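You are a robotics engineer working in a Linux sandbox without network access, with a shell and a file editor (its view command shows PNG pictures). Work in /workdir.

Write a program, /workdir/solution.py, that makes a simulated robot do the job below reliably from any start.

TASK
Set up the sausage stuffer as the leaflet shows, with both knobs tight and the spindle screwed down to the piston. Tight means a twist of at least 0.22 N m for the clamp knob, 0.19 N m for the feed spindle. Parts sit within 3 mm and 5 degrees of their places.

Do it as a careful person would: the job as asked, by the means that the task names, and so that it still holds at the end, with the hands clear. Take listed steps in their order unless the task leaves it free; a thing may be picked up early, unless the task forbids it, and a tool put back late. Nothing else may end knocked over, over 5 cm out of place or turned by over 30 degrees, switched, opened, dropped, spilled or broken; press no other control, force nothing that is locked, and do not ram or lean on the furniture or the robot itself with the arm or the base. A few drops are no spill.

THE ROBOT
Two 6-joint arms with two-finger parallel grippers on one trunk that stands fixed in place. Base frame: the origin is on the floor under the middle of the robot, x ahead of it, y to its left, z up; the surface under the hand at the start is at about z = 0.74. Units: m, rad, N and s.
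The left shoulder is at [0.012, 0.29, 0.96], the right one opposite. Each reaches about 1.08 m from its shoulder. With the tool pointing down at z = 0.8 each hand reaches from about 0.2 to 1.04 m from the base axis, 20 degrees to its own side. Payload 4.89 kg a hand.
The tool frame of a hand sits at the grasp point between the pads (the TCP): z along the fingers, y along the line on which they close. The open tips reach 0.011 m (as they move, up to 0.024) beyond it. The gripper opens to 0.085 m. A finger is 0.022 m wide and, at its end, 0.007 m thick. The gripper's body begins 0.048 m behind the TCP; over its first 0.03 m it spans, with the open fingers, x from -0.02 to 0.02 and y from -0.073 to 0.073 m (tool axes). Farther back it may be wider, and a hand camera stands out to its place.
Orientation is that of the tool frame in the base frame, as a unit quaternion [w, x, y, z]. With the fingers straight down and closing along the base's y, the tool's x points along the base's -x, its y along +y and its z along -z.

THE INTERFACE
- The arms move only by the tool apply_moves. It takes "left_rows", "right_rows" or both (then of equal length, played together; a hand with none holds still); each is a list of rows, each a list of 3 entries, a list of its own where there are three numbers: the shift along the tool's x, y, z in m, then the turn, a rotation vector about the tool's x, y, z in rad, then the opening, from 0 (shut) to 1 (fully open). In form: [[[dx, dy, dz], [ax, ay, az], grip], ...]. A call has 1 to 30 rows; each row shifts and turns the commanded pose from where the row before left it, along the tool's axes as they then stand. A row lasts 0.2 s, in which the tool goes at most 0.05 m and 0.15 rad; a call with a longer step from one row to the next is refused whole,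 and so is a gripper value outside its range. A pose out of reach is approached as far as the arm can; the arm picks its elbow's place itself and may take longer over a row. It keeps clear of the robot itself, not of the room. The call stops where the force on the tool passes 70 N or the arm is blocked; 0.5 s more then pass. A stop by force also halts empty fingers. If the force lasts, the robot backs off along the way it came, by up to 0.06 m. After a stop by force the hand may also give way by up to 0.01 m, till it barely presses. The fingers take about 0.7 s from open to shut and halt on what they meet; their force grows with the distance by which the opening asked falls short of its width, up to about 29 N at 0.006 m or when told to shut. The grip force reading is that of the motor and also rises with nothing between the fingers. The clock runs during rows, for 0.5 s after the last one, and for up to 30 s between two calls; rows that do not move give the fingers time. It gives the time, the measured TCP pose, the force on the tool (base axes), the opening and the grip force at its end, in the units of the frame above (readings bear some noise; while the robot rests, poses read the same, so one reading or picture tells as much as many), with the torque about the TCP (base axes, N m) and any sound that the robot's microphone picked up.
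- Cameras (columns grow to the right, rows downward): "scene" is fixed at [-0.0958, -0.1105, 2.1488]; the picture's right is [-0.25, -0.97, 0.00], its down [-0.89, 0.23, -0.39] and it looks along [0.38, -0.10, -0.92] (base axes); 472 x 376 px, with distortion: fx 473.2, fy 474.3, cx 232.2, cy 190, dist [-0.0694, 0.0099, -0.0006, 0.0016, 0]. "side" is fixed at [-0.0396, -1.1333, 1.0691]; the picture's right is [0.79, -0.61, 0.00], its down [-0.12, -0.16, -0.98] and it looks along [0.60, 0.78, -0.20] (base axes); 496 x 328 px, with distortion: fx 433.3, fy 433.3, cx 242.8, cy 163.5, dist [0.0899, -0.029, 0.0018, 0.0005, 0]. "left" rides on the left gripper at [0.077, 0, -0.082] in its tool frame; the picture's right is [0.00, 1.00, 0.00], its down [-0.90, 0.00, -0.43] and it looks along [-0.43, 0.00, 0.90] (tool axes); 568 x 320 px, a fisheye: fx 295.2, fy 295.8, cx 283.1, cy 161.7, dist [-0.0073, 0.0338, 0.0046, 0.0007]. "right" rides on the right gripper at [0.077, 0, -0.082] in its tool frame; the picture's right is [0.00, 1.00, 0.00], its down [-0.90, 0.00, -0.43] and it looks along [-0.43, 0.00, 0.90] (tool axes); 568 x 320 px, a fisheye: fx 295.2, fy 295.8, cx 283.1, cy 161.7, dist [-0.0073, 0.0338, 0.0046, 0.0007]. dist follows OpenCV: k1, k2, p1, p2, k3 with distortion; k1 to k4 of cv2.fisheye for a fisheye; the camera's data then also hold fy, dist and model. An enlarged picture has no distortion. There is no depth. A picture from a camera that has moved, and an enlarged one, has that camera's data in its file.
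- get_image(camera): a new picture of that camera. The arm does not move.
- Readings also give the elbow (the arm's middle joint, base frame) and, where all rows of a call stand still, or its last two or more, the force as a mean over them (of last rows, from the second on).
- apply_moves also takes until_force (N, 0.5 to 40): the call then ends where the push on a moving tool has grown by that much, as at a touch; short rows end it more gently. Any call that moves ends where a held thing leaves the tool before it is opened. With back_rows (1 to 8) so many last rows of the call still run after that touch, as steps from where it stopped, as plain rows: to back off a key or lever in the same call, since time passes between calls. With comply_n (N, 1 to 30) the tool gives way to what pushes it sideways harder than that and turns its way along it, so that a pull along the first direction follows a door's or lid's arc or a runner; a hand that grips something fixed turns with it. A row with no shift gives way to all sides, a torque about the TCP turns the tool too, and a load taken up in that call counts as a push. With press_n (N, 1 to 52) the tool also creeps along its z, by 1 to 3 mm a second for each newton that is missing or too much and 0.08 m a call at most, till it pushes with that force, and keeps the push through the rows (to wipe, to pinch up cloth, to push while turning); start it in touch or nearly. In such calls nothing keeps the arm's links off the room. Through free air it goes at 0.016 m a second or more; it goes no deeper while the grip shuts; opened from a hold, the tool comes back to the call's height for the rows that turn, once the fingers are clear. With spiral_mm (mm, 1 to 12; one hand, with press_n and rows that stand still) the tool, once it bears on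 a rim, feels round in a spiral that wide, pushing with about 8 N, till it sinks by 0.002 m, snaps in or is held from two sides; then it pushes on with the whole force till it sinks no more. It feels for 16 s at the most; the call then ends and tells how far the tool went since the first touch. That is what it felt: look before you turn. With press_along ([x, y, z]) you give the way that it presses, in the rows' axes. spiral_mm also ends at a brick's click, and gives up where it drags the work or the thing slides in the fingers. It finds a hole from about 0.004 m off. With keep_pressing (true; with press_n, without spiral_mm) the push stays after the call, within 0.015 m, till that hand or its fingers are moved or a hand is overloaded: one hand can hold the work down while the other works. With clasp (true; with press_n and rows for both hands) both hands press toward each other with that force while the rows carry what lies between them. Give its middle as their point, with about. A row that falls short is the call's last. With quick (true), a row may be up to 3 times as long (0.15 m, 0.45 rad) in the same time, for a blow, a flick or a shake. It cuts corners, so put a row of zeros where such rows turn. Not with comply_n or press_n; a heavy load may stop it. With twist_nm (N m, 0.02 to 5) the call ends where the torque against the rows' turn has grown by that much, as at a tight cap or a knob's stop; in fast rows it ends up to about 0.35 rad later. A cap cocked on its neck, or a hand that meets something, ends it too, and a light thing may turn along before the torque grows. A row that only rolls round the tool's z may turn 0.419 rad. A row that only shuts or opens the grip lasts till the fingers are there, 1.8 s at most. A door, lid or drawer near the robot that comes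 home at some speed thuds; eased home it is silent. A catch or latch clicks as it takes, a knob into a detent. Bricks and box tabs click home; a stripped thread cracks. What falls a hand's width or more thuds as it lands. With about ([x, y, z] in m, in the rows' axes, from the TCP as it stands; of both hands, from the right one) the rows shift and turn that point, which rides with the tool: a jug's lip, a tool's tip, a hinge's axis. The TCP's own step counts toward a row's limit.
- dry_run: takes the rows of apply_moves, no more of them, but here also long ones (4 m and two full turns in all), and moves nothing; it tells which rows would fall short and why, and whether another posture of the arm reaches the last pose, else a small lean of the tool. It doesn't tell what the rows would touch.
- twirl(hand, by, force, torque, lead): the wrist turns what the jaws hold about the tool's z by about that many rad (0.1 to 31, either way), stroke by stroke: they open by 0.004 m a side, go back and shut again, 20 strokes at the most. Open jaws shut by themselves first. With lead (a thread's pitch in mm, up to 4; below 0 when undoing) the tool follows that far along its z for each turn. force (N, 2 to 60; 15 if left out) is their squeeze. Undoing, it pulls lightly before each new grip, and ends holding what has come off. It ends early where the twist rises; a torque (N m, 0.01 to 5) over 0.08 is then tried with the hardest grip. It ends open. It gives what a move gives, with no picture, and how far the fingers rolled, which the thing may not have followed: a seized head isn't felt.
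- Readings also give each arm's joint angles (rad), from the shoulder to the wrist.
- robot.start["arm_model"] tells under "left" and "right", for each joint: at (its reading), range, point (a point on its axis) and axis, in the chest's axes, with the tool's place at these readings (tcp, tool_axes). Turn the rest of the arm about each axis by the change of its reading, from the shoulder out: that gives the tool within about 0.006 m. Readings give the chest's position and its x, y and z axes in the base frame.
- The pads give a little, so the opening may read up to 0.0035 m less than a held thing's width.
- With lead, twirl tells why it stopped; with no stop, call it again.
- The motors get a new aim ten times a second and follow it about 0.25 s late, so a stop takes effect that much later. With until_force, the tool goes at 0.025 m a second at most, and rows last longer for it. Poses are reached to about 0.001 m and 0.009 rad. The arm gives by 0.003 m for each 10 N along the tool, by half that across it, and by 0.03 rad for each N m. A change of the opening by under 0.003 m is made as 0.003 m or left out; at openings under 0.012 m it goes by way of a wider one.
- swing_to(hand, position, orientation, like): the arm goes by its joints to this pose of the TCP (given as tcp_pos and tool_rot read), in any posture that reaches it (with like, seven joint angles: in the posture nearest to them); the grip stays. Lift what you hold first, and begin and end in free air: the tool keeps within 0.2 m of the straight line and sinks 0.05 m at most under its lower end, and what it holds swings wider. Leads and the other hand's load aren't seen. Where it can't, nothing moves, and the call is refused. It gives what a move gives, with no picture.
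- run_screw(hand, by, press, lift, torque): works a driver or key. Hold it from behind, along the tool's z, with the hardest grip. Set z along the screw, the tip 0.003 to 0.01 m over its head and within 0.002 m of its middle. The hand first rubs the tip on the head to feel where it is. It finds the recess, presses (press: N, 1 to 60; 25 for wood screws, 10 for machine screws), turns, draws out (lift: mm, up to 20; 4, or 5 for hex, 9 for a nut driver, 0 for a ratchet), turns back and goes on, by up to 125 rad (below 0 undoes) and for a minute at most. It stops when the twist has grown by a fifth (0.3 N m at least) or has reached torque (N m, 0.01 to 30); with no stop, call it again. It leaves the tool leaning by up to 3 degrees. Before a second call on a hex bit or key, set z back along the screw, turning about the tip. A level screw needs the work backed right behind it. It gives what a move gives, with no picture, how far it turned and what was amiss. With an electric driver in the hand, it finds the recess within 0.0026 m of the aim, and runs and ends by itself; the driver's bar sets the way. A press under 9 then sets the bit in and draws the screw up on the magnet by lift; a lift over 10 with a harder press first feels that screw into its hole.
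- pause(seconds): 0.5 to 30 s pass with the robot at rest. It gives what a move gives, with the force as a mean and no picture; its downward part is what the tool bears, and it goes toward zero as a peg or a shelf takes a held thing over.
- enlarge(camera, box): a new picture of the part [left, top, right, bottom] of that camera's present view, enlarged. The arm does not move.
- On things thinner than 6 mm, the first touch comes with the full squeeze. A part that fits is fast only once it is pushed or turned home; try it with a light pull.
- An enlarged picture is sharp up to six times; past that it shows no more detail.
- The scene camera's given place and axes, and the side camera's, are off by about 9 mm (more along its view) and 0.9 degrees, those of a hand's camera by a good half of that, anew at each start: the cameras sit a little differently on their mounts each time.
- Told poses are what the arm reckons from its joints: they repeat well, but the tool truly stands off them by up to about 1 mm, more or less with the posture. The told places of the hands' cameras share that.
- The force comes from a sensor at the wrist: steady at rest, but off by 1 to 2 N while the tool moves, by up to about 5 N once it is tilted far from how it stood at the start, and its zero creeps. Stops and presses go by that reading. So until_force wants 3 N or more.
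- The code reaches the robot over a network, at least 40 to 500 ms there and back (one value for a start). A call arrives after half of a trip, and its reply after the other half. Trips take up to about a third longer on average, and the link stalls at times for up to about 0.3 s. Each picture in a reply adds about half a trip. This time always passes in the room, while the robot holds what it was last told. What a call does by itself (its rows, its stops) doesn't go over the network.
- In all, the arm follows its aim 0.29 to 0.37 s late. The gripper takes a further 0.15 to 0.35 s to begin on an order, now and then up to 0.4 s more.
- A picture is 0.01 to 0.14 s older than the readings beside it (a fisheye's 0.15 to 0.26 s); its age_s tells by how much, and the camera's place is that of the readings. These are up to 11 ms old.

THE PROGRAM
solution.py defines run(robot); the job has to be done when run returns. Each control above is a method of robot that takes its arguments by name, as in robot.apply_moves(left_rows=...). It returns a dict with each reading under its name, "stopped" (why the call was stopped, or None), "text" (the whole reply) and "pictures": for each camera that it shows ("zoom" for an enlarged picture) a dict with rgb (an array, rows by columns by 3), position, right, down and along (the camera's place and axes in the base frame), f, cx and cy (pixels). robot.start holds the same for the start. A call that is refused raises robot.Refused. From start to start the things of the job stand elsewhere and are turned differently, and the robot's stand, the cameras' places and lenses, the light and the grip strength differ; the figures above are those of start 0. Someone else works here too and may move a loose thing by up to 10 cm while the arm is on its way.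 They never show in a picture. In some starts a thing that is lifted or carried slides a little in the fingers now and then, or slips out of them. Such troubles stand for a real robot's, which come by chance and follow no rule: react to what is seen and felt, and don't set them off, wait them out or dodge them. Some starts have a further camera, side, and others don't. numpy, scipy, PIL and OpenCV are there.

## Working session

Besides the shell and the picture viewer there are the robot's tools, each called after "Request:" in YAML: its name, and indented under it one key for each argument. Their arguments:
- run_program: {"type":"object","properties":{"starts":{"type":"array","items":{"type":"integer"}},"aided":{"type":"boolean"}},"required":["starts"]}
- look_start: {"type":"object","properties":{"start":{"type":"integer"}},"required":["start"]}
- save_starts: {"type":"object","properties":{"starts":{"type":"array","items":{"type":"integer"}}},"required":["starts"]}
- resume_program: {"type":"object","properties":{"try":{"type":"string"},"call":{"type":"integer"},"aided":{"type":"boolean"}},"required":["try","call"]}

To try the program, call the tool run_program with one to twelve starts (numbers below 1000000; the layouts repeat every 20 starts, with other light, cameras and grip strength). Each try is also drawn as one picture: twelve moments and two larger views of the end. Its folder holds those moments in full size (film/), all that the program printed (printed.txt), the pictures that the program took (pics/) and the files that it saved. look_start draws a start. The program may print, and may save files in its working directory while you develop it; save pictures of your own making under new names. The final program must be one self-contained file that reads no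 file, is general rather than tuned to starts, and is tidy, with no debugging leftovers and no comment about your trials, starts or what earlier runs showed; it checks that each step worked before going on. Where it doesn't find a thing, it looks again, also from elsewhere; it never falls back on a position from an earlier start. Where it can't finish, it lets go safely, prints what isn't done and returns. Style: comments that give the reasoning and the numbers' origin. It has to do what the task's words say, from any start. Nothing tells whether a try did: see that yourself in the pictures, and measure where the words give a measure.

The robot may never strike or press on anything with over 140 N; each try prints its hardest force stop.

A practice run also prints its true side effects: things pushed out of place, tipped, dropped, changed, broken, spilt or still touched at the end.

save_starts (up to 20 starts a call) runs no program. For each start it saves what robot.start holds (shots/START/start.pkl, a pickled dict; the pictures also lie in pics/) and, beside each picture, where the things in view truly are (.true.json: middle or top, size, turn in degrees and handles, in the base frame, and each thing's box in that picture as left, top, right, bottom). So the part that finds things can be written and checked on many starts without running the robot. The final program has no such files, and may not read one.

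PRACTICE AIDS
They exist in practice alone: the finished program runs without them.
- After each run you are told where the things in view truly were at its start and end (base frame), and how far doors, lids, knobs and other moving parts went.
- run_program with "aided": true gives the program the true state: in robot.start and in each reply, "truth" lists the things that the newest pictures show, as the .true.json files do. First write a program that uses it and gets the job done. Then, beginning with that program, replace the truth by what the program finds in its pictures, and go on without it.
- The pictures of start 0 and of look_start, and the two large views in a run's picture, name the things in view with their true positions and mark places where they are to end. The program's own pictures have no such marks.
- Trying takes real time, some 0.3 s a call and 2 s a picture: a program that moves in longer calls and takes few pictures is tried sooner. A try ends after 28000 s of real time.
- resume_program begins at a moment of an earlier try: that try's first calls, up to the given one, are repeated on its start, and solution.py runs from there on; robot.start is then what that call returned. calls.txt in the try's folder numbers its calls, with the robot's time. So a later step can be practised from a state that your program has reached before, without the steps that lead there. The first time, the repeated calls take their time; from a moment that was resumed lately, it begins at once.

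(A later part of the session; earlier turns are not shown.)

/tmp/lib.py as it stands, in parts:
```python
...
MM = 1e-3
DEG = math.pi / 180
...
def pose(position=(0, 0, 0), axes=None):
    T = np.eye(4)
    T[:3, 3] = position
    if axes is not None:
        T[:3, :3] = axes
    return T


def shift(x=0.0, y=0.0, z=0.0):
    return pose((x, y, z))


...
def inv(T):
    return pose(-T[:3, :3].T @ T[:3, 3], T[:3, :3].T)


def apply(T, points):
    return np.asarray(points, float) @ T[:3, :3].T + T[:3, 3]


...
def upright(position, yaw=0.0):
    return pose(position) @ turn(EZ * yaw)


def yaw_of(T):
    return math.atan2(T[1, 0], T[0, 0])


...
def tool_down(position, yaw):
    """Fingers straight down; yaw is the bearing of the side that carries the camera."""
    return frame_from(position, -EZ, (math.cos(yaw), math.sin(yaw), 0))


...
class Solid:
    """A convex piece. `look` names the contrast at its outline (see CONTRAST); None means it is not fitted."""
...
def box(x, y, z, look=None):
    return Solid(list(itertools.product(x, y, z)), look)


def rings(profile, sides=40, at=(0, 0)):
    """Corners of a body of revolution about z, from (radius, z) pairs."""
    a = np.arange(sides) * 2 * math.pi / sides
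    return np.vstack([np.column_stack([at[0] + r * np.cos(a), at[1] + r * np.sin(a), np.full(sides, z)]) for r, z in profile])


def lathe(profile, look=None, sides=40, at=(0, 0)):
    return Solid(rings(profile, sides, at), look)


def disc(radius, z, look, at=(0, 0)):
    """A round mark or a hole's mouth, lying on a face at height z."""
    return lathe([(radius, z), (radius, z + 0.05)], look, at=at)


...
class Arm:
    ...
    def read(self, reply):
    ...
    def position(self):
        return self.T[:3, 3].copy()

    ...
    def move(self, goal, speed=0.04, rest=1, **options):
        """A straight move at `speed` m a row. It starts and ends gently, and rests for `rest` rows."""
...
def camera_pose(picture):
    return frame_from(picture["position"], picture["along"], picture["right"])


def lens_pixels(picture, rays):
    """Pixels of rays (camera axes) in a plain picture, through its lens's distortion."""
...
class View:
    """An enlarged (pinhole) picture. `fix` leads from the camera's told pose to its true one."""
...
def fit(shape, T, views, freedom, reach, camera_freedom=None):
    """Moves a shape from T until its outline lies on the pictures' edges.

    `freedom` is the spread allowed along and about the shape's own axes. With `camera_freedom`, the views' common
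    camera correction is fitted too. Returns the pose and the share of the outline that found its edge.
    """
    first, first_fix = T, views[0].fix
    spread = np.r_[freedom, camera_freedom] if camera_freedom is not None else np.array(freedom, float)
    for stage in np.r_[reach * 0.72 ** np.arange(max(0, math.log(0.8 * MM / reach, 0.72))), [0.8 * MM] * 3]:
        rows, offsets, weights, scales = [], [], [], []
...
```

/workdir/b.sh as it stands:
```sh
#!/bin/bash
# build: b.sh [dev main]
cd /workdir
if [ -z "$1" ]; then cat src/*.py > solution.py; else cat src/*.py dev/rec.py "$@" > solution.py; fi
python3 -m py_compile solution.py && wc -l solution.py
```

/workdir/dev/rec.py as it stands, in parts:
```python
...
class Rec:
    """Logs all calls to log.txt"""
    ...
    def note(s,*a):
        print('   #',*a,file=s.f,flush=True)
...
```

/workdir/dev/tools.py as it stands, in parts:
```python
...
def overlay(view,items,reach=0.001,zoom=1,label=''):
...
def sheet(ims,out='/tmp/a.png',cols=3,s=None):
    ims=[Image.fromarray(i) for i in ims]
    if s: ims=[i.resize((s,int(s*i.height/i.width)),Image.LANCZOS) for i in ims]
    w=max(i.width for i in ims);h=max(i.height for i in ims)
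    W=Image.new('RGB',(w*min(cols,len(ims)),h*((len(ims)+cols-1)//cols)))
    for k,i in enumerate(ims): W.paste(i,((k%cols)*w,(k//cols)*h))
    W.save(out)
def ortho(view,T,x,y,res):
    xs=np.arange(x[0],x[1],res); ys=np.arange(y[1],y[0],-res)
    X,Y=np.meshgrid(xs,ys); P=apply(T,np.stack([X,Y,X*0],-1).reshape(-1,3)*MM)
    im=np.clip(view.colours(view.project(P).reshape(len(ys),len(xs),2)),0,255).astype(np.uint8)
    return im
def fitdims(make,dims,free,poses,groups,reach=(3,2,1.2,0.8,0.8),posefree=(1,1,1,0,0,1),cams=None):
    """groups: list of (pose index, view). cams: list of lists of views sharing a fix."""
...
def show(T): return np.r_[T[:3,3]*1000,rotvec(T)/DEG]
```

View /tmp/a.png

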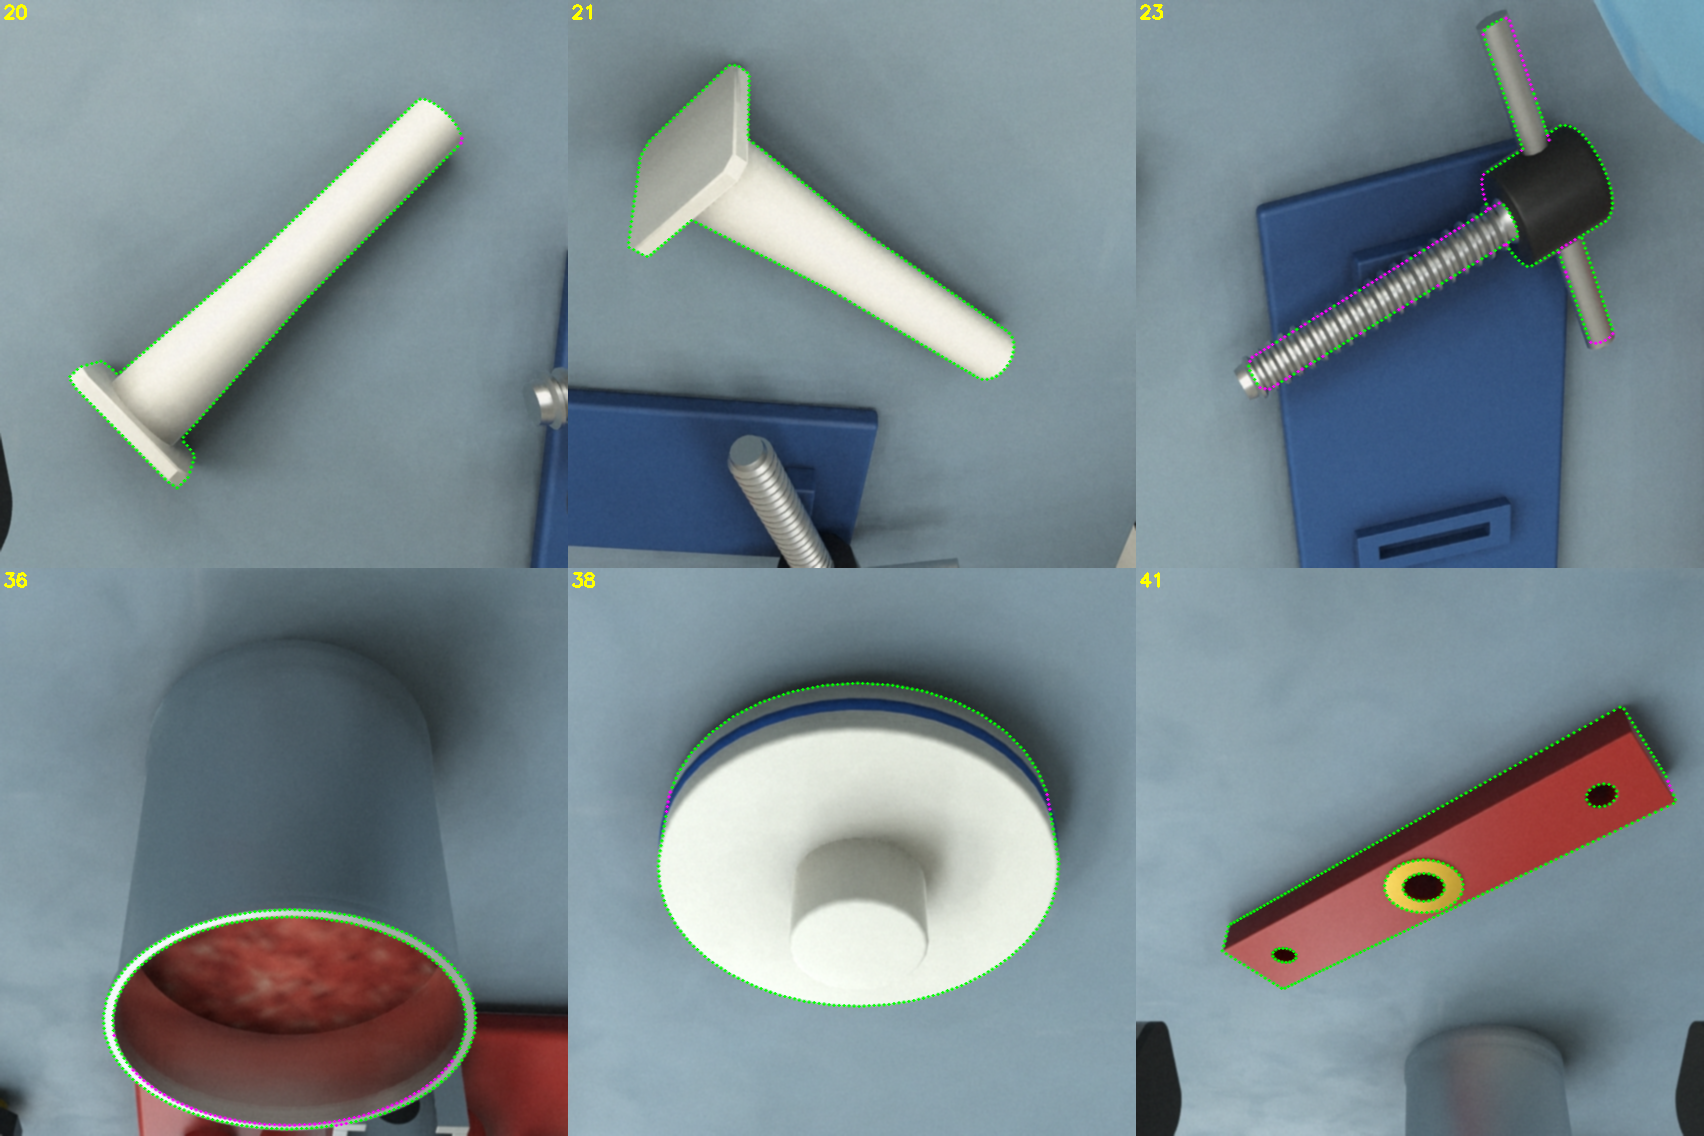

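```bash
cd /workdir; cat > /tmp/t.py <<'E'
exec(open('/workdir/dev/tools.py').read())
import inspect
V=pickle.load(open('/workdir/runs/004_start0/views.pkl','rb'))
D0,T,fr,fl=pickle.load(open('/workdir/dev/cal0.pkl','rb'))
vs=[View(v,fr if v['side']=='right' else fl) for v in V]
def defaults(f): return {k:p.default for k,p in inspect.signature(f).parameters.items()}
ims=[]
def knob(R=17,z0=7,H=20,rh=4,rb=9):
    return [lathe([(R,z0),(R,H)],'dark',8),lathe([(rb,0),(rb,z0)])]
best=max((fit(knob(),upright((.318,-.238,.74),a*DEG),[vs[i] for i in (3,4,5,7,11,13)],(.01,.01,.002,.001,.001,.3),0.004) for a in (0,15,30)),key=lambda r:r[1]); print(show(best[0]),best[1])
idx=[3,4,5,7,11,13,30]
P=[fit(knob(),best[0],[vs[i]],(.002,.002,.0005,.001,.001,.01),0.003)[0] for i in idx]
D,P=fitdims(knob,defaults(knob),['R','z0'],P,[(k,vs[i]) for k,i in enumerate(idx)],reach=(2,1.2,0.8),posefree=(1,1,0,0,0,1))
print(yaw_of(P[0])/DEG)
# fingers
mount=np.mean([inv(v['T'])@camera_pose(v) for v in V[:28]],0); print(mount)
for i in (15,17,19):
    v=vs[i]; Tt=v.told@inv(mount); g=V[i]['gap']*1000
    im=ortho(v,Tt@shift(x=0.011)@pose(axes=np.array([[0,0,1],[1,0,0],[0,1,0]])),(-70,70),(-50,30),0.22)
    for z in range(-50,30,10): cv2.line(im,(0,int((30-z)/.22)),(640,int((30-z)/.22)),(255,255,0),1); cv2.putText(im,str(z),(2,int((30-z)/.22)-2),0,0.4,(255,255,0))
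    for y in range(-70,70,10): cv2.line(im,(int((y+70)/.22),0),(int((y+70)/.22),400),(0,255,255),1); cv2.putText(im,str(y),(int((y+70)/.22)+2,12),0,0.4,(255,255,0))
    cv2.putText(im,f'gap {g:.1f}',(280,40),0,0.6,(255,0,0),2)
    ims.append(im)
Tb=upright((.449,-.0443,.739))
im=overlay(vs[36],[([disc(40,z,'red')],Tb) for z in (65,75)]); ims.append(im[200:])
ims.append(cv2.resize(V[7]['rgb'][180:260,0:100],None,fx=4.5,fy=4.5,interpolation=cv2.INTER_CUBIC))
Tp=upright((.6738,-.0264,.7373))
ims.append(overlay(vs[38],[([disc(12,32,'red')],Tp),([disc(12,14,'red')],Tp),([disc(39.5,14,'red')],Tp)])[80:450])
sheet(ims,cols=3)
for s in range(0,20,2):
    d=pickle.load(open(f'/workdir/shots/{s}/start.pkl','rb')); o=[]
    for c in ('scene','left','right'):
        p=d['pictures'][c]; h,w=p['rgb'].shape[:2]
        X,Y=np.meshgrid(np.linspace(.4,.9,30),np.linspace(-.5,.4,40)); px=lens_pixels(p,apply(inv(camera_pose(p)),np.stack([X,Y,X*0+.74],-1).reshape(-1,3))).astype(int)
        px=px[(px[:,0]>0)&(px[:,0]<w)&(px[:,1]>0)&(px[:,1]<h)]; c_=p['rgb'][px[:,1],px[:,0]]
        o.append(np.median(c_,0))
    print(s,*o)
E
time python3 /tmp/t.py
```

```text
[ 316.168 -239.347  738.779   -0.001    0.      21.179] 0.8390243902439024
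median res 0.0670920873933909 n 230
{'R': 17.08, 'z0': 7.7, 'H': 20.0, 'rh': 4.0, 'rb': 9.0}
20.981245027016097
[[ 0.    -0.902 -0.431  0.077]
 [ 1.     0.001 -0.001 -0.001]
 [ 0.001 -0.431  0.902 -0.081]
 [ 0.     0.     0.     1.   ]]
0 [110. 130. 141.] [113. 134. 144.] [ 95. 109. 115.]
2 [130. 143. 153.] [114. 124. 135.] [118. 126. 133.]
4 [155. 160. 165.] [133. 135. 137.] [121. 128. 134.]
6 [130.5 146.  165. ] [108. 117. 126.] [117. 143. 165.]
8 [143. 150. 154.] [160. 174. 174.] [133. 141. 137.]
10 [129. 152. 180.] [125. 145. 168.] [101. 119. 138.]
12 [118.5 131.  148.5] [121. 133. 146.] [125. 138. 147.]
14 [133. 138. 146.] [114. 126. 135.] [ 98. 105. 113.]
16 [123. 137. 147.] [112. 122. 128.] [100.  110.  115.5]
18 [122. 141. 156.] [115. 127. 137.] [105. 111. 119.]
real	0m2.529s
user	0m2.415s
sys	0m0.346s
```

View /tmp/a.png

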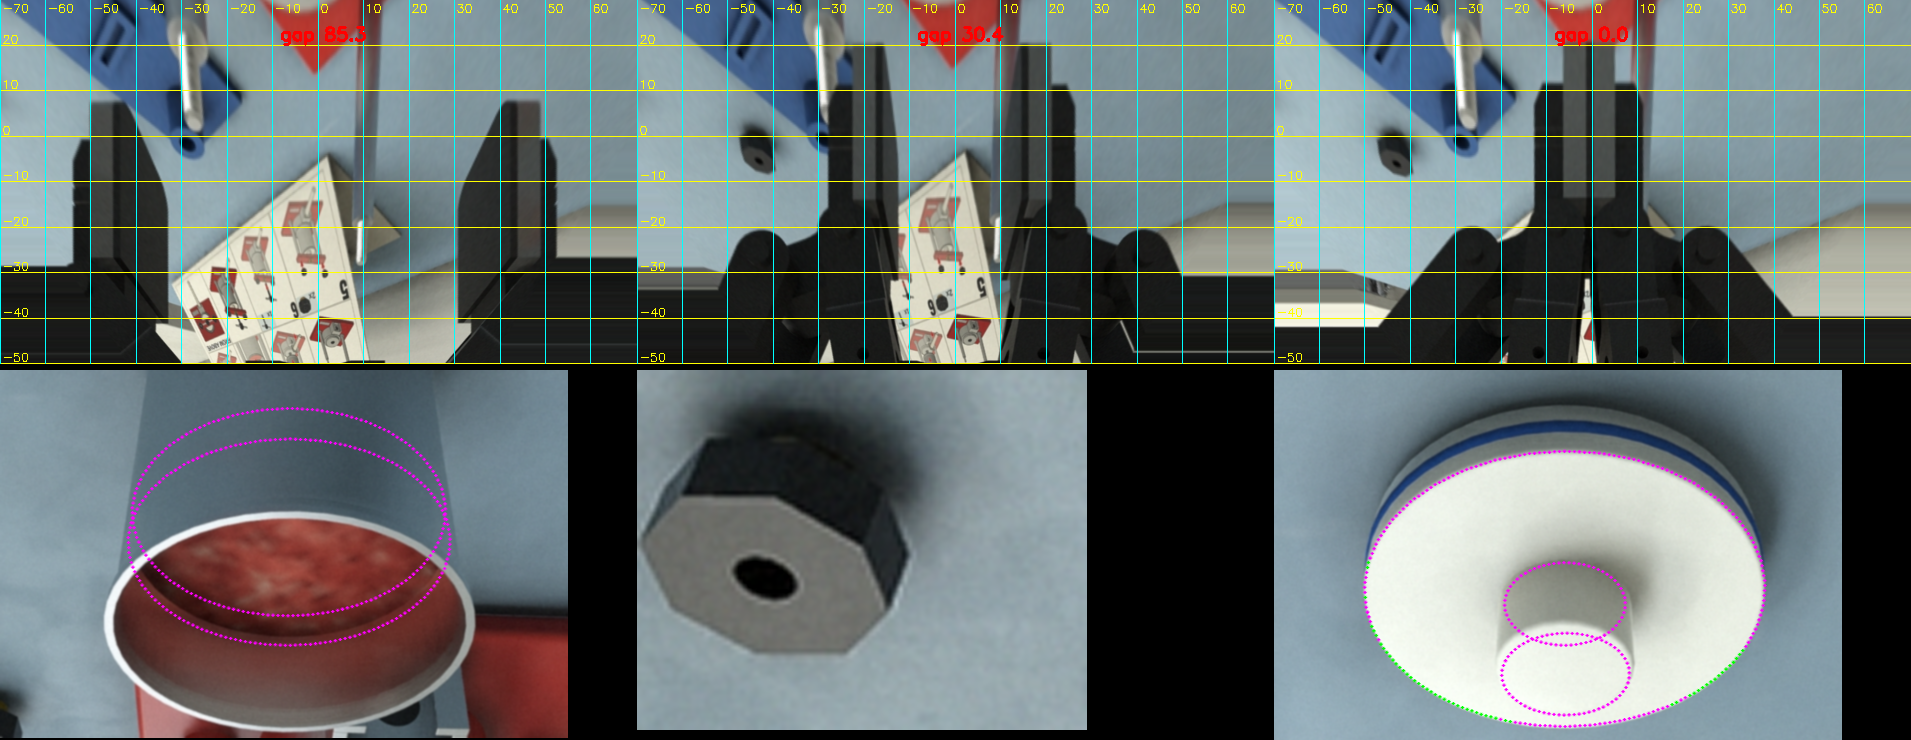

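```bash
cd /workdir
cat > src/b1_models.py <<'E'


# The parts' measures (mm) come from enlarged pictures taken from several sides.

# Frame: origin on the table under the seat's axis, x along the posts, the outlet toward -y.
PLATE_TOP, SEAT_TOP, SHOULDER, STUD_TOP, POST_X = 15, 51, 162, 188, 70
SLOT_Y, SLOT_TOP = -72.1, 50    # middle of the outlet's slot, which is 37.6 x 5.1 mm


def frame_shape():
    bevel = [(0, 1, 1), (1, 0, 1), (1, 1, 0), (0.3, 1, 0.3), (1, 0.3, 0.3), (0.3, 0.3, 1), (0.42, 0.42, 0.42)]
    plate = [(sx * (99.6 - 3.4 * u), -4.95 + sy * (79.6 - 3.4 * v), 9.2 + sz * (5.8 - 3.4 * w))
             for sx, sy, sz in itertools.product((-1, 1), repeat=3) for u, v, w in bevel]
    shape = [Solid(plate, "red"),
             box((32, 92), (-70.1, -50.1), (PLATE_TOP, PLATE_TOP + 0.1), "bright"),     # label
             lathe([(46.5, PLATE_TOP), (46.5, SEAT_TOP - 0.3)]),
             disc(46.85, SEAT_TOP + 0.2, "bright"),
             lathe([(39, SEAT_TOP + 0.4), (39, 57), (36, 59.8)]),                        # spigot inside the barrel
             disc(10.9, 59.9, "dark"),
             box((-24, 24), (-79, -44), (PLATE_TOP, SLOT_TOP))]                          # outlet
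    for at in ((POST_X, 0), (-POST_X, 0)):
        shape += [disc(12, 20.8, "bright", at),
                  lathe([(7.8, 21), (7.8, SHOULDER - 0.6)], sides=16, at=at),
                  disc(8, SHOULDER - 0.3, "steel", at),
                  lathe([(3.9, SHOULDER), (3.9, STUD_TOP - 1.5), (2.9, STUD_TOP - 0.5)], "steel", 16, at)]
    return shape


def horn_shape():
    """Origin in the middle of the flange's back, z toward the tip."""
    flange = [(sx * a, sy * b, z) for sx in (-1, 1) for sy in (-1, 1) for a, b in ((18, 15), (15, 18)) for z in (0, 3.6)]
    return [Solid(flange, "white"), lathe([(11.7, 3.6), (8.5, 53)], "white"), lathe([(8.5, 53), (8.05, 112)], "white")]


def spindle_shape():
    """Origin at the screw's tip, z toward the hub, x along the handle."""
    bar = rings([(4, 0)], 16)[:, :2]
    return [lathe([(15, 84), (15, 106.5), (13.5, 108)], "black"), lathe([(5, 0), (6.3, 1.5), (6.3, 84)], "steel", 24),
            *(Solid([(side * x, y, 97.5 + z) for x in (14, 50) for y, z in bar], "steel") for side in (-1, 1))]


# The other parts have their origins in the middle of their undersides.
SHAPES = {
    "frame": frame_shape(),
    "horn": horn_shape(),
    "spindle": spindle_shape(),
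    "barrel": [lathe([(42.5, 0), (42.5, 99.5)]), disc(43, 99.9, "white"), disc(40.85, 100, "red")],
    "piston": [lathe([(37, 0), (39.5, 3), (39.5, 15), (38.5, 16)], "white"), lathe([(13, 16), (13, 31), (12, 32)])],
    "bridge": [box((-88, 88), (-17, 17), (0.3, 13.7), "red"), disc(14.1, 14.3, "brass"), disc(7.45, 14.5, "bore"),
               disc(4.75, 13.8, "hole", (POST_X, 0)), disc(4.75, 13.8, "hole", (-POST_X, 0))],
    "knob": [lathe([(17.05, 7.7), (17.05, 20)], "black", 8), lathe([(9, 0), (9, 7.7)], sides=16)],
    "board": [box((-110, 110), (-45, 45), (0, 8), "blue"), lathe([(16, 8), (16, 38)], sides=16, at=(85, 0))],
    "leaflet": [Solid([(x, y, z) for y in (-210, 210) for x, z in ((0, 0), (125, 265), (193, 0))])],
}


def fingertips(gap):
    """How far the tips reach beyond the TCP: 24 mm when shut and 11 mm when open, on the arc of 57 mm links."""
    return -0.033 + math.sqrt(0.057 ** 2 - (gap / 2 - 0.006) ** 2)


def hand_boxes(gap):
    """The gripper as boxes in the tool's axes (mm): pad, carrier and links of each finger, then body and camera."""
    tip, half = fingertips(gap) / MM, gap / 2 / MM
    boxes = []
    for side in (-1, 1):
        boxes += [((-11, 11), (side * half, side * (half + 7)), (tip - 10, tip)),
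                  ((-11, 11), (side * half, side * (half + 12)), (tip - 38, tip - 9)),
                  ((-19, 19), (side * min(half, 20), side * min(half + 42, 73)), (-78, tip - 38))]
    return boxes + [((-38, 38), (-45, 45), (-145, -72)), ((38, 104), (-22, 22), (-135, -76))]
E
cat > dev/m_survey.py <<'E'

def run(robot):
    R=Rec(robot); T0=[t for t in robot.start['truth']]
    arms={s:Arm(R,s) for s in('left','right')}
    mount={s:inv(arms[s].T)@camera_pose(robot.start['pictures'][s]) for s in arms}
    out=[]
    def keep(s,box,tag):
        a=arms[s]; r=R.enlarge(camera=s,box=box); p=dict(r['pictures']['zoom']); p.update(tag=tag,side=s,T=a.T.copy(),gap=a.gap)
        out.append(p)
    def shot(s,P,rad,tag):
        a=arms[s]; C=a.T@mount[s]; pc=apply(inv(C),P); pic=robot.start['pictures'][s]
        px=lens_pixels(pic,pc+rad*np.array([[1,0,0],[-1,0,0],[0,1,0],[0,-1,0]]))
        keep(s,[int(max(0,px[:,0].min())),int(max(0,px[:,1].min())),int(min(568,px[:,0].max())),int(min(320,px[:,1].max()))],tag)
    L,Rr=arms['left'],arms['right']
    for a in (L,Rr): a.move(tool_down((a.position[0],a.position[1],1.2),math.pi),rest=0)
    for s,y in (('right',-0.28),('left',0.26)):
        for x in (0.72,0.48):
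            arms[s].move(tool_down((x,y,1.2),math.pi),rest=2)
            keep(s,[40,0,330,215],'survey'); keep(s,[238,0,528,215],'survey')
    F=np.array([t for t in T0 if 'frame' in t['name']][0]['centre'])
    L.move(tool_down((0.42,max(0.28,F[1]+0.38),1.2),math.pi),rest=0)
    for s,names in (('right',('frame','horn','knob','spindle')),('left',('barrel','piston','bridge'))):
        a=arms[s]
        for t in T0:
            n=[n for n in names if n in t['name']]
            if not n: continue
            P=np.array(t['centre']); P[2]=0.76
            for yaw in ((180,70,-70) if n[0]=='frame' else (180,) if P[0]>0.45 else (100,)):
                h=np.array([math.cos(yaw*DEG),math.sin(yaw*DEG),0])
                try: a.move(tool_down(np.r_[(P+h*0.01)[:2],1.05],yaw*DEG),rest=2)
                except Failed as e: R.note(e); continue
                shot(s,P,0.16,n[0])
        if s=='right':
            a.move(tool_down((0.42,-0.6,1.2),math.pi),rest=0)
    _pk.dump((out,T0),open('views.pkl','wb'))
E
./b.sh dev/m_survey.py
```

```text
590 solution.py
```

Request:
run_program:
  starts: [0,1,2,3,4,5,6,7,8,9,14,17]
  aided: true

```text
start 0: the program ran to its end; ended at 72 s after 37 calls; force stops 0; side effects: none; picture: runs/005_start0/film.png
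truly, at the start (base frame, m): stuffer frame middle [0.484, -0.242, 0.834], turned 177.0 degrees; stuffing horn middle [0.328, -0.534, 0.753], turned -136.0 degrees; filled barrel middle [0.449, -0.044, 0.79], turned -145.0 degrees; piston middle [0.674, -0.023, 0.756], turned 47.0 degrees; bridge middle [0.417, 0.116, 0.747], turned 37.0 degrees; clamp knob middle [0.48, -0.534, 0.75], turned 2.0 degrees; clamp knob middle [0.318, -0.238, 0.75], turned -114.0 degrees; feed spindle middle [0.35, -0.424, 0.766], turned -168.0 degrees; drying board middle [0.436, -0.427, 0.759], turned -97.0 degrees; leaflet middle [0.74, -0.588, 0.873], turned -92.0 degrees
truly, at the end (base frame, m): stuffer frame middle [0.484, -0.242, 0.834], turned 177.0 degrees; stuffing horn middle [0.328, -0.534, 0.753], turned -136.0 degrees; filled barrel middle [0.449, -0.044, 0.79], turned -145.0 degrees; piston middle [0.674, -0.023, 0.756], turned 47.0 degrees; bridge middle [0.417, 0.116, 0.747], turned 37.0 degrees; clamp knob middle [0.48, -0.534, 0.75], turned 2.0 degrees; clamp knob middle [0.318, -0.238, 0.75], turned -114.0 degrees; feed spindle middle [0.35, -0.424, 0.766], turned -168.0 degrees

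start 1: the program ran to its end; ended at 68 s after 37 calls; force stops 0; side effects: none; picture: runs/005_start1/film.png
truly, at the start (base frame, m): stuffer frame middle [0.608, 0.093, 0.834], turned 167.0 degrees; stuffing horn middle [0.409, -0.116, 0.757], turned 38.0 degrees; filled barrel middle [0.407, 0.009, 0.79], turned -92.0 degrees; piston middle [0.543, 0.388, 0.756], turned -89.0 degrees; bridge middle [0.393, 0.251, 0.747], turned -112.0 degrees; clamp knob middle [0.666, -0.345, 0.75], turned 65.0 degrees; clamp knob middle [0.636, -0.069, 0.75], turned 67.0 degrees; feed spindle middle [0.388, -0.388, 0.752], turned 63.0 degrees; drying board middle [0.5, -0.17, 0.759], turned -90.0 degrees; leaflet middle [0.877, -0.233, 0.873], turned -85.0 degrees
truly, at the end (base frame, m): stuffer frame middle [0.608, 0.093, 0.834], turned 167.0 degrees; stuffing horn middle [0.409, -0.116, 0.757], turned 38.0 degrees; filled barrel middle [0.407, 0.009, 0.79], turned -92.0 degrees; piston middle [0.543, 0.388, 0.756], turned -89.0 degrees; bridge middle [0.393, 0.251, 0.747], turned -112.0 degrees; clamp knob middle [0.666, -0.345, 0.75], turned 65.0 degrees; clamp knob middle [0.636, -0.069, 0.75], turned 67.0 degrees; feed spindle middle [0.388, -0.388, 0.752], turned 63.0 degrees

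start 2: the program ran to its end; ended at 68 s after 37 calls; force stops 0; side effects: none; picture: runs/005_start2/film.png
truly, at the start (base frame, m): stuffer frame middle [0.611, 0.13, 0.834], turned -8.0 degrees; stuffing horn middle [0.448, -0.008, 0.753], turned -86.0 degrees; filled barrel middle [0.791, 0.251, 0.79], turned -71.0 degrees; piston middle [0.724, 0.482, 0.756], turned 35.0 degrees; bridge middle [0.583, 0.359, 0.747], turned 115.0 degrees; clamp knob middle [0.615, -0.02, 0.75], turned 70.0 degrees; clamp knob middle [0.643, -0.249, 0.75], turned -114.0 degrees; feed spindle middle [0.71, -0.095, 0.755], turned 24.0 degrees; drying board middle [0.6, -0.12, 0.759], turned -90.0 degrees
truly, at the end (base frame, m): stuffer frame middle [0.611, 0.13, 0.834], turned -8.0 degrees; stuffing horn middle [0.448, -0.008, 0.753], turned -86.0 degrees; filled barrel middle [0.791, 0.251, 0.79], turned -71.0 degrees; piston middle [0.724, 0.482, 0.756], turned 35.0 degrees; bridge middle [0.583, 0.359, 0.747], turned 115.0 degrees; clamp knob middle [0.615, -0.02, 0.75], turned 70.0 degrees; clamp knob middle [0.643, -0.249, 0.75], turned -114.0 degrees; feed spindle middle [0.71, -0.095, 0.755], turned 24.0 degrees

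start 3: the program ran to its end; ended at 64 s after 37 calls; force stops 0; side effects: none; picture: runs/005_start3/film.png
truly, at the start (base frame, m): stuffer frame middle [0.619, 0.064, 0.834], turned -91.0 degrees; stuffing horn middle [0.595, -0.278, 0.762], turned -115.0 degrees; filled barrel middle [0.454, -0.06, 0.79], turned 44.0 degrees; piston middle [0.456, 0.079, 0.756], turned 144.0 degrees; bridge middle [0.75, 0.007, 0.747], turned -93.0 degrees; clamp knob middle [0.412, -0.305, 0.75], turned 9.0 degrees; clamp knob middle [0.757, -0.252, 0.75], turned 68.0 degrees; feed spindle middle [0.61, -0.09, 0.752], turned -121.0 degrees; drying board middle [0.598, -0.269, 0.759], turned -97.0 degrees
truly, at the end (base frame, m): stuffer frame middle [0.619, 0.064, 0.834], turned -91.0 degrees; stuffing horn middle [0.595, -0.278, 0.762], turned -115.0 degrees; filled barrel middle [0.454, -0.06, 0.79], turned 44.0 degrees; piston middle [0.456, 0.079, 0.756], turned 144.0 degrees; bridge middle [0.75, 0.007, 0.747], turned -93.0 degrees; clamp knob middle [0.412, -0.305, 0.75], turned 9.0 degrees; clamp knob middle [0.757, -0.252, 0.75], turned 68.0 degrees; feed spindle middle [0.61, -0.09, 0.752], turned -121.0 degrees; drying board middle [0.598, -0.269, 0.759], turned -97.0 degrees

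start 4: the program ran to its end; ended at 58 s after 30 calls; force stops 0; side effects: none; picture: runs/005_start4/film.png
truly, at the start (base frame, m): stuffer frame middle [0.806, 0.016, 0.834], turned -107.0 degrees; stuffing horn middle [0.617, -0.302, 0.753], turned -88.0 degrees; filled barrel middle [0.565, 0.124, 0.79], turned -165.0 degrees; piston middle [0.87, 0.279, 0.756], turned 159.0 degrees; bridge middle [0.642, 0.29, 0.747], turned -97.0 degrees; clamp knob middle [0.714, -0.353, 0.75], turned -68.0 degrees; clamp knob middle [0.486, -0.256, 0.75], turned -177.0 degrees; feed spindle middle [0.558, -0.026, 0.752], turned 163.0 degrees; drying board middle [0.65, -0.22, 0.759], turned -90.0 degrees; leaflet middle [1.018, -0.345, 0.873], turned -85.0 degrees
truly, at the end (base frame, m): stuffer frame middle [0.806, 0.016, 0.834], turned -107.0 degrees; stuffing horn middle [0.617, -0.302, 0.753], turned -88.0 degrees; filled barrel middle [0.565, 0.124, 0.79], turned -165.0 degrees; piston middle [0.87, 0.279, 0.756], turned 159.0 degrees; bridge middle [0.642, 0.29, 0.747], turned -97.0 degrees; clamp knob middle [0.714, -0.353, 0.75], turned -68.0 degrees; clamp knob middle [0.486, -0.256, 0.75], turned -177.0 degrees; feed spindle middle [0.558, -0.026, 0.752], turned 163.0 degrees

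start 5: the program ran to its end; ended at 67 s after 37 calls; force stops 0; side effects: none; picture: runs/005_start5/film.png
truly, at the start (base frame, m): stuffer frame middle [0.72, -0.008, 0.834], turned -6.0 degrees; stuffing horn middle [0.742, -0.166, 0.763], turned -79.0 degrees; filled barrel middle [0.779, 0.181, 0.79], turned -91.0 degrees; piston middle [0.655, 0.28, 0.756], turned 55.0 degrees; bridge middle [0.543, 0.031, 0.747], turned -91.0 degrees; clamp knob middle [0.487, -0.285, 0.75], turned -62.0 degrees; clamp knob middle [0.512, -0.114, 0.75], turned 40.0 degrees; feed spindle middle [0.663, -0.356, 0.752], turned 62.0 degrees; drying board middle [0.712, -0.196, 0.759], turned -92.0 degrees
truly, at the end (base frame, m): stuffer frame middle [0.72, -0.008, 0.834], turned -6.0 degrees; stuffing horn middle [0.742, -0.166, 0.763], turned -79.0 degrees; filled barrel middle [0.779, 0.181, 0.79], turned -91.0 degrees; piston middle [0.655, 0.28, 0.756], turned 55.0 degrees; bridge middle [0.543, 0.031, 0.747], turned -91.0 degrees; clamp knob middle [0.487, -0.285, 0.75], turned -62.0 degrees; clamp knob middle [0.512, -0.114, 0.75], turned 40.0 degrees; feed spindle middle [0.663, -0.356, 0.752], turned 62.0 degrees; drying board middle [0.712, -0.196, 0.759], turned -92.0 degrees

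start 6: the program ran to its end; ended at 73 s after 37 calls; force stops 0; side effects: none; picture: runs/005_start6/film.png
truly, at the start (base frame, m): stuffer frame middle [0.561, 0.054, 0.834], turned 5.0 degrees; stuffing horn middle [0.652, -0.138, 0.761], turned 50.0 degrees; filled barrel middle [0.759, 0.135, 0.79], turned 73.0 degrees; piston middle [0.571, 0.237, 0.756], turned 106.0 degrees; bridge middle [0.546, 0.405, 0.747], turned -32.0 degrees; clamp knob middle [0.541, -0.196, 0.75], turned -106.0 degrees; clamp knob middle [0.519, -0.128, 0.75], turned -16.0 degrees; feed spindle middle [0.771, -0.081, 0.755], turned -156.0 degrees; drying board middle [0.699, -0.154, 0.759], turned -99.0 degrees
truly, at the end (base frame, m): stuffer frame middle [0.561, 0.054, 0.834], turned 5.0 degrees; stuffing horn middle [0.652, -0.138, 0.761], turned 50.0 degrees; filled barrel middle [0.759, 0.135, 0.79], turned 73.0 degrees; piston middle [0.571, 0.237, 0.756], turned 106.0 degrees; bridge middle [0.546, 0.405, 0.747], turned -32.0 degrees; clamp knob middle [0.541, -0.196, 0.75], turned -106.0 degrees; clamp knob middle [0.519, -0.128, 0.75], turned -16.0 degrees; feed spindle middle [0.771, -0.081, 0.755], turned -156.0 degrees

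start 7: the program ran to its end; ended at 65 s after 32 calls; force stops 0; side effects: none; picture: runs/005_start7/film.png
truly, at the start (base frame, m): stuffer frame middle [0.782, 0.029, 0.834], turned 3.0 degrees; stuffing horn middle [0.669, -0.443, 0.753], turned 153.0 degrees; filled barrel middle [0.574, -0.09, 0.79], turned 65.0 degrees; piston middle [0.771, 0.273, 0.756], turned -74.0 degrees; bridge middle [0.596, 0.282, 0.747], turned 28.0 degrees; clamp knob middle [0.765, -0.493, 0.75], turned -38.0 degrees; clamp knob middle [0.878, -0.208, 0.75], turned -162.0 degrees; feed spindle middle [0.752, -0.178, 0.752], turned -78.0 degrees; drying board middle [0.7, -0.245, 0.759], turned -90.0 degrees
truly, at the end (base frame, m): stuffer frame middle [0.782, 0.029, 0.834], turned 3.0 degrees; stuffing horn middle [0.669, -0.443, 0.753], turned 153.0 degrees; filled barrel middle [0.574, -0.09, 0.79], turned 65.0 degrees; piston middle [0.771, 0.273, 0.756], turned -74.0 degrees; bridge middle [0.596, 0.282, 0.747], turned 28.0 degrees; clamp knob middle [0.765, -0.493, 0.75], turned -38.0 degrees; clamp knob middle [0.878, -0.208, 0.75], turned -162.0 degrees; feed spindle middle [0.752, -0.178, 0.752], turned -78.0 degrees

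start 8: the program ran to its end; ended at 65 s after 37 calls; force stops 0; side effects: none; picture: runs/005_start8/film.png
truly, at the start (base frame, m): stuffer frame middle [0.734, -0.016, 0.834], turned -176.0 degrees; stuffing horn middle [0.655, -0.432, 0.753], turned 141.0 degrees; filled barrel middle [0.735, 0.183, 0.79], turned -23.0 degrees; piston middle [0.84, 0.362, 0.756], turned 66.0 degrees; bridge middle [0.518, 0.01, 0.747], turned -16.0 degrees; clamp knob middle [0.51, -0.132, 0.75], turned 3.0 degrees; clamp knob middle [0.803, -0.196, 0.75], turned 129.0 degrees; feed spindle middle [0.515, -0.392, 0.752], turned 93.0 degrees; drying board middle [0.65, -0.27, 0.759], turned -90.0 degrees
truly, at the end (base frame, m): stuffer frame middle [0.734, -0.016, 0.834], turned -176.0 degrees; stuffing horn middle [0.655, -0.432, 0.753], turned 141.0 degrees; filled barrel middle [0.735, 0.183, 0.79], turned -23.0 degrees; piston middle [0.84, 0.362, 0.756], turned 66.0 degrees; bridge middle [0.518, 0.01, 0.747], turned -16.0 degrees; clamp knob middle [0.51, -0.132, 0.75], turned 3.0 degrees; clamp knob middle [0.803, -0.196, 0.75], turned 129.0 degrees; feed spindle middle [0.515, -0.392, 0.752], turned 93.0 degrees; drying board middle [0.65, -0.27, 0.759], turned -90.0 degrees

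start 9: the program ran to its end; ended at 63 s after 37 calls; force stops 0; side effects: none; picture: runs/005_start9/film.png
truly, at the start (base frame, m): stuffer frame middle [0.611, -0.055, 0.834], turned -76.0 degrees; stuffing horn middle [0.701, -0.216, 0.755], turned 85.0 degrees; filled barrel middle [0.803, 0.044, 0.79], turned -43.0 degrees; piston middle [0.7, 0.354, 0.756], turned 118.0 degrees; bridge middle [0.601, 0.217, 0.747], turned 89.0 degrees; clamp knob middle [0.731, -0.383, 0.75], turned -40.0 degrees; clamp knob middle [0.673, -0.491, 0.75], turned 92.0 degrees; feed spindle middle [0.855, -0.118, 0.752], turned -124.0 degrees; leaflet middle [0.897, -0.483, 0.873], turned -93.0 degrees; drying board middle [0.58, -0.268, 0.759], turned -94.0 degrees
truly, at the end (base frame, m): stuffer frame middle [0.611, -0.055, 0.834], turned -76.0 degrees; stuffing horn middle [0.701, -0.216, 0.755], turned 85.0 degrees; filled barrel middle [0.803, 0.044, 0.79], turned -43.0 degrees; piston middle [0.7, 0.354, 0.756], turned 118.0 degrees; bridge middle [0.601, 0.217, 0.747], turned 89.0 degrees; clamp knob middle [0.731, -0.383, 0.75], turned -40.0 degrees; clamp knob middle [0.673, -0.491, 0.75], turned 92.0 degrees; feed spindle middle [0.855, -0.118, 0.752], turned -124.0 degrees

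start 14: the program ran to its end; ended at 62 s after 37 calls; force stops 0; side effects: none; picture: runs/005_start14/film.png
truly, at the start (base frame, m): stuffer frame middle [0.67, -0.022, 0.834], turned 26.0 degrees; stuffing horn middle [0.571, -0.243, 0.758], turned -27.0 degrees; filled barrel middle [0.894, 0.223, 0.79], turned -152.0 degrees; piston middle [0.639, 0.408, 0.756], turned 130.0 degrees; bridge middle [0.719, 0.191, 0.747], turned 0.0 degrees; clamp knob middle [0.537, -0.376, 0.75], turned -101.0 degrees; clamp knob middle [0.656, -0.362, 0.75], turned -93.0 degrees; feed spindle middle [0.74, -0.336, 0.752], turned 88.0 degrees; drying board middle [0.638, -0.21, 0.759], turned -91.0 degrees
truly, at the end (base frame, m): stuffer frame middle [0.67, -0.022, 0.834], turned 26.0 degrees; stuffing horn middle [0.571, -0.243, 0.758], turned -27.0 degrees; filled barrel middle [0.894, 0.223, 0.79], turned -152.0 degrees; piston middle [0.639, 0.408, 0.756], turned 130.0 degrees; bridge middle [0.719, 0.191, 0.747], turned 0.0 degrees; clamp knob middle [0.537, -0.376, 0.75], turned -101.0 degrees; clamp knob middle [0.656, -0.362, 0.75], turned -93.0 degrees; feed spindle middle [0.74, -0.336, 0.752], turned 88.0 degrees

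start 17: the program ran to its end; ended at 65 s after 37 calls; force stops 0; side effects: none; picture: runs/005_start17/film.png
truly, at the start (base frame, m): stuffer frame middle [0.644, -0.012, 0.834], turned 176.0 degrees; stuffing horn middle [0.458, -0.282, 0.766], turned 88.0 degrees; filled barrel middle [0.479, 0.199, 0.79], turned -96.0 degrees; piston middle [0.626, 0.273, 0.756], turned -76.0 degrees; bridge middle [0.432, -0.078, 0.747], turned 66.0 degrees; clamp knob middle [0.549, -0.387, 0.75], turned 21.0 degrees; clamp knob middle [0.667, -0.379, 0.75], turned 114.0 degrees; feed spindle middle [0.649, -0.236, 0.756], turned -134.0 degrees; drying board middle [0.533, -0.265, 0.759], turned -81.0 degrees; leaflet middle [0.926, -0.291, 0.873], turned -95.0 degrees
truly, at the end (base frame, m): stuffer frame middle [0.644, -0.012, 0.834], turned 176.0 degrees; stuffing horn middle [0.458, -0.282, 0.766], turned 88.0 degrees; filled barrel middle [0.479, 0.199, 0.79], turned -96.0 degrees; piston middle [0.626, 0.273, 0.756], turned -76.0 degrees; bridge middle [0.432, -0.078, 0.747], turned 66.0 degrees; clamp knob middle [0.549, -0.387, 0.75], turned 21.0 degrees; clamp knob middle [0.667, -0.379, 0.75], turned 114.0 degrees; feed spindle middle [0.649, -0.236, 0.756], turned -134.0 degrees; drying board middle [0.533, -0.265, 0.759], turned -81.0 degrees
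```

```bash
cd /workdir; grep -h -E "#|STOP|REF|leant|out of reach" runs/005_*/log.txt | sed -E 's/F=.*q6=[-0-9.]*//' | cut -c1-220 | head -20; cat > /tmp/t.py <<'E'
exec(open('/workdir/dev/tools.py').read())
ims=[]
for s in (1,4,6,9,14,17):
    V,T0=pickle.load(open(f'/workdir/runs/005_start{s}/views.pkl','rb'))
    for v in ([V[2],V[3],V[6]]+[v for v in V if v['tag']=='spindle'][:1]+[v for v in V if v['tag']=='horn'][:1])[:5]:
        im=v['rgb'].copy(); cv2.putText(im,f"{s} {v['tag']} f{v['f']:.0f}",(3,24),0,0.9,(255,255,0),2); ims.append(im)
sheet(ims[:20],cols=5,s=340)
E
python3 /tmp/t.py
```

```text
   # the right hand cannot reach [0.796 0.016 1.05 ]
   # the right hand cannot reach [0.809 0.025 1.05 ]
   # the right hand cannot reach [0.809 0.007 1.05 ]
   # the right hand cannot reach [0.785 0.038 1.05 ]
   # the right hand cannot reach [0.785 0.02  1.05 ]
```

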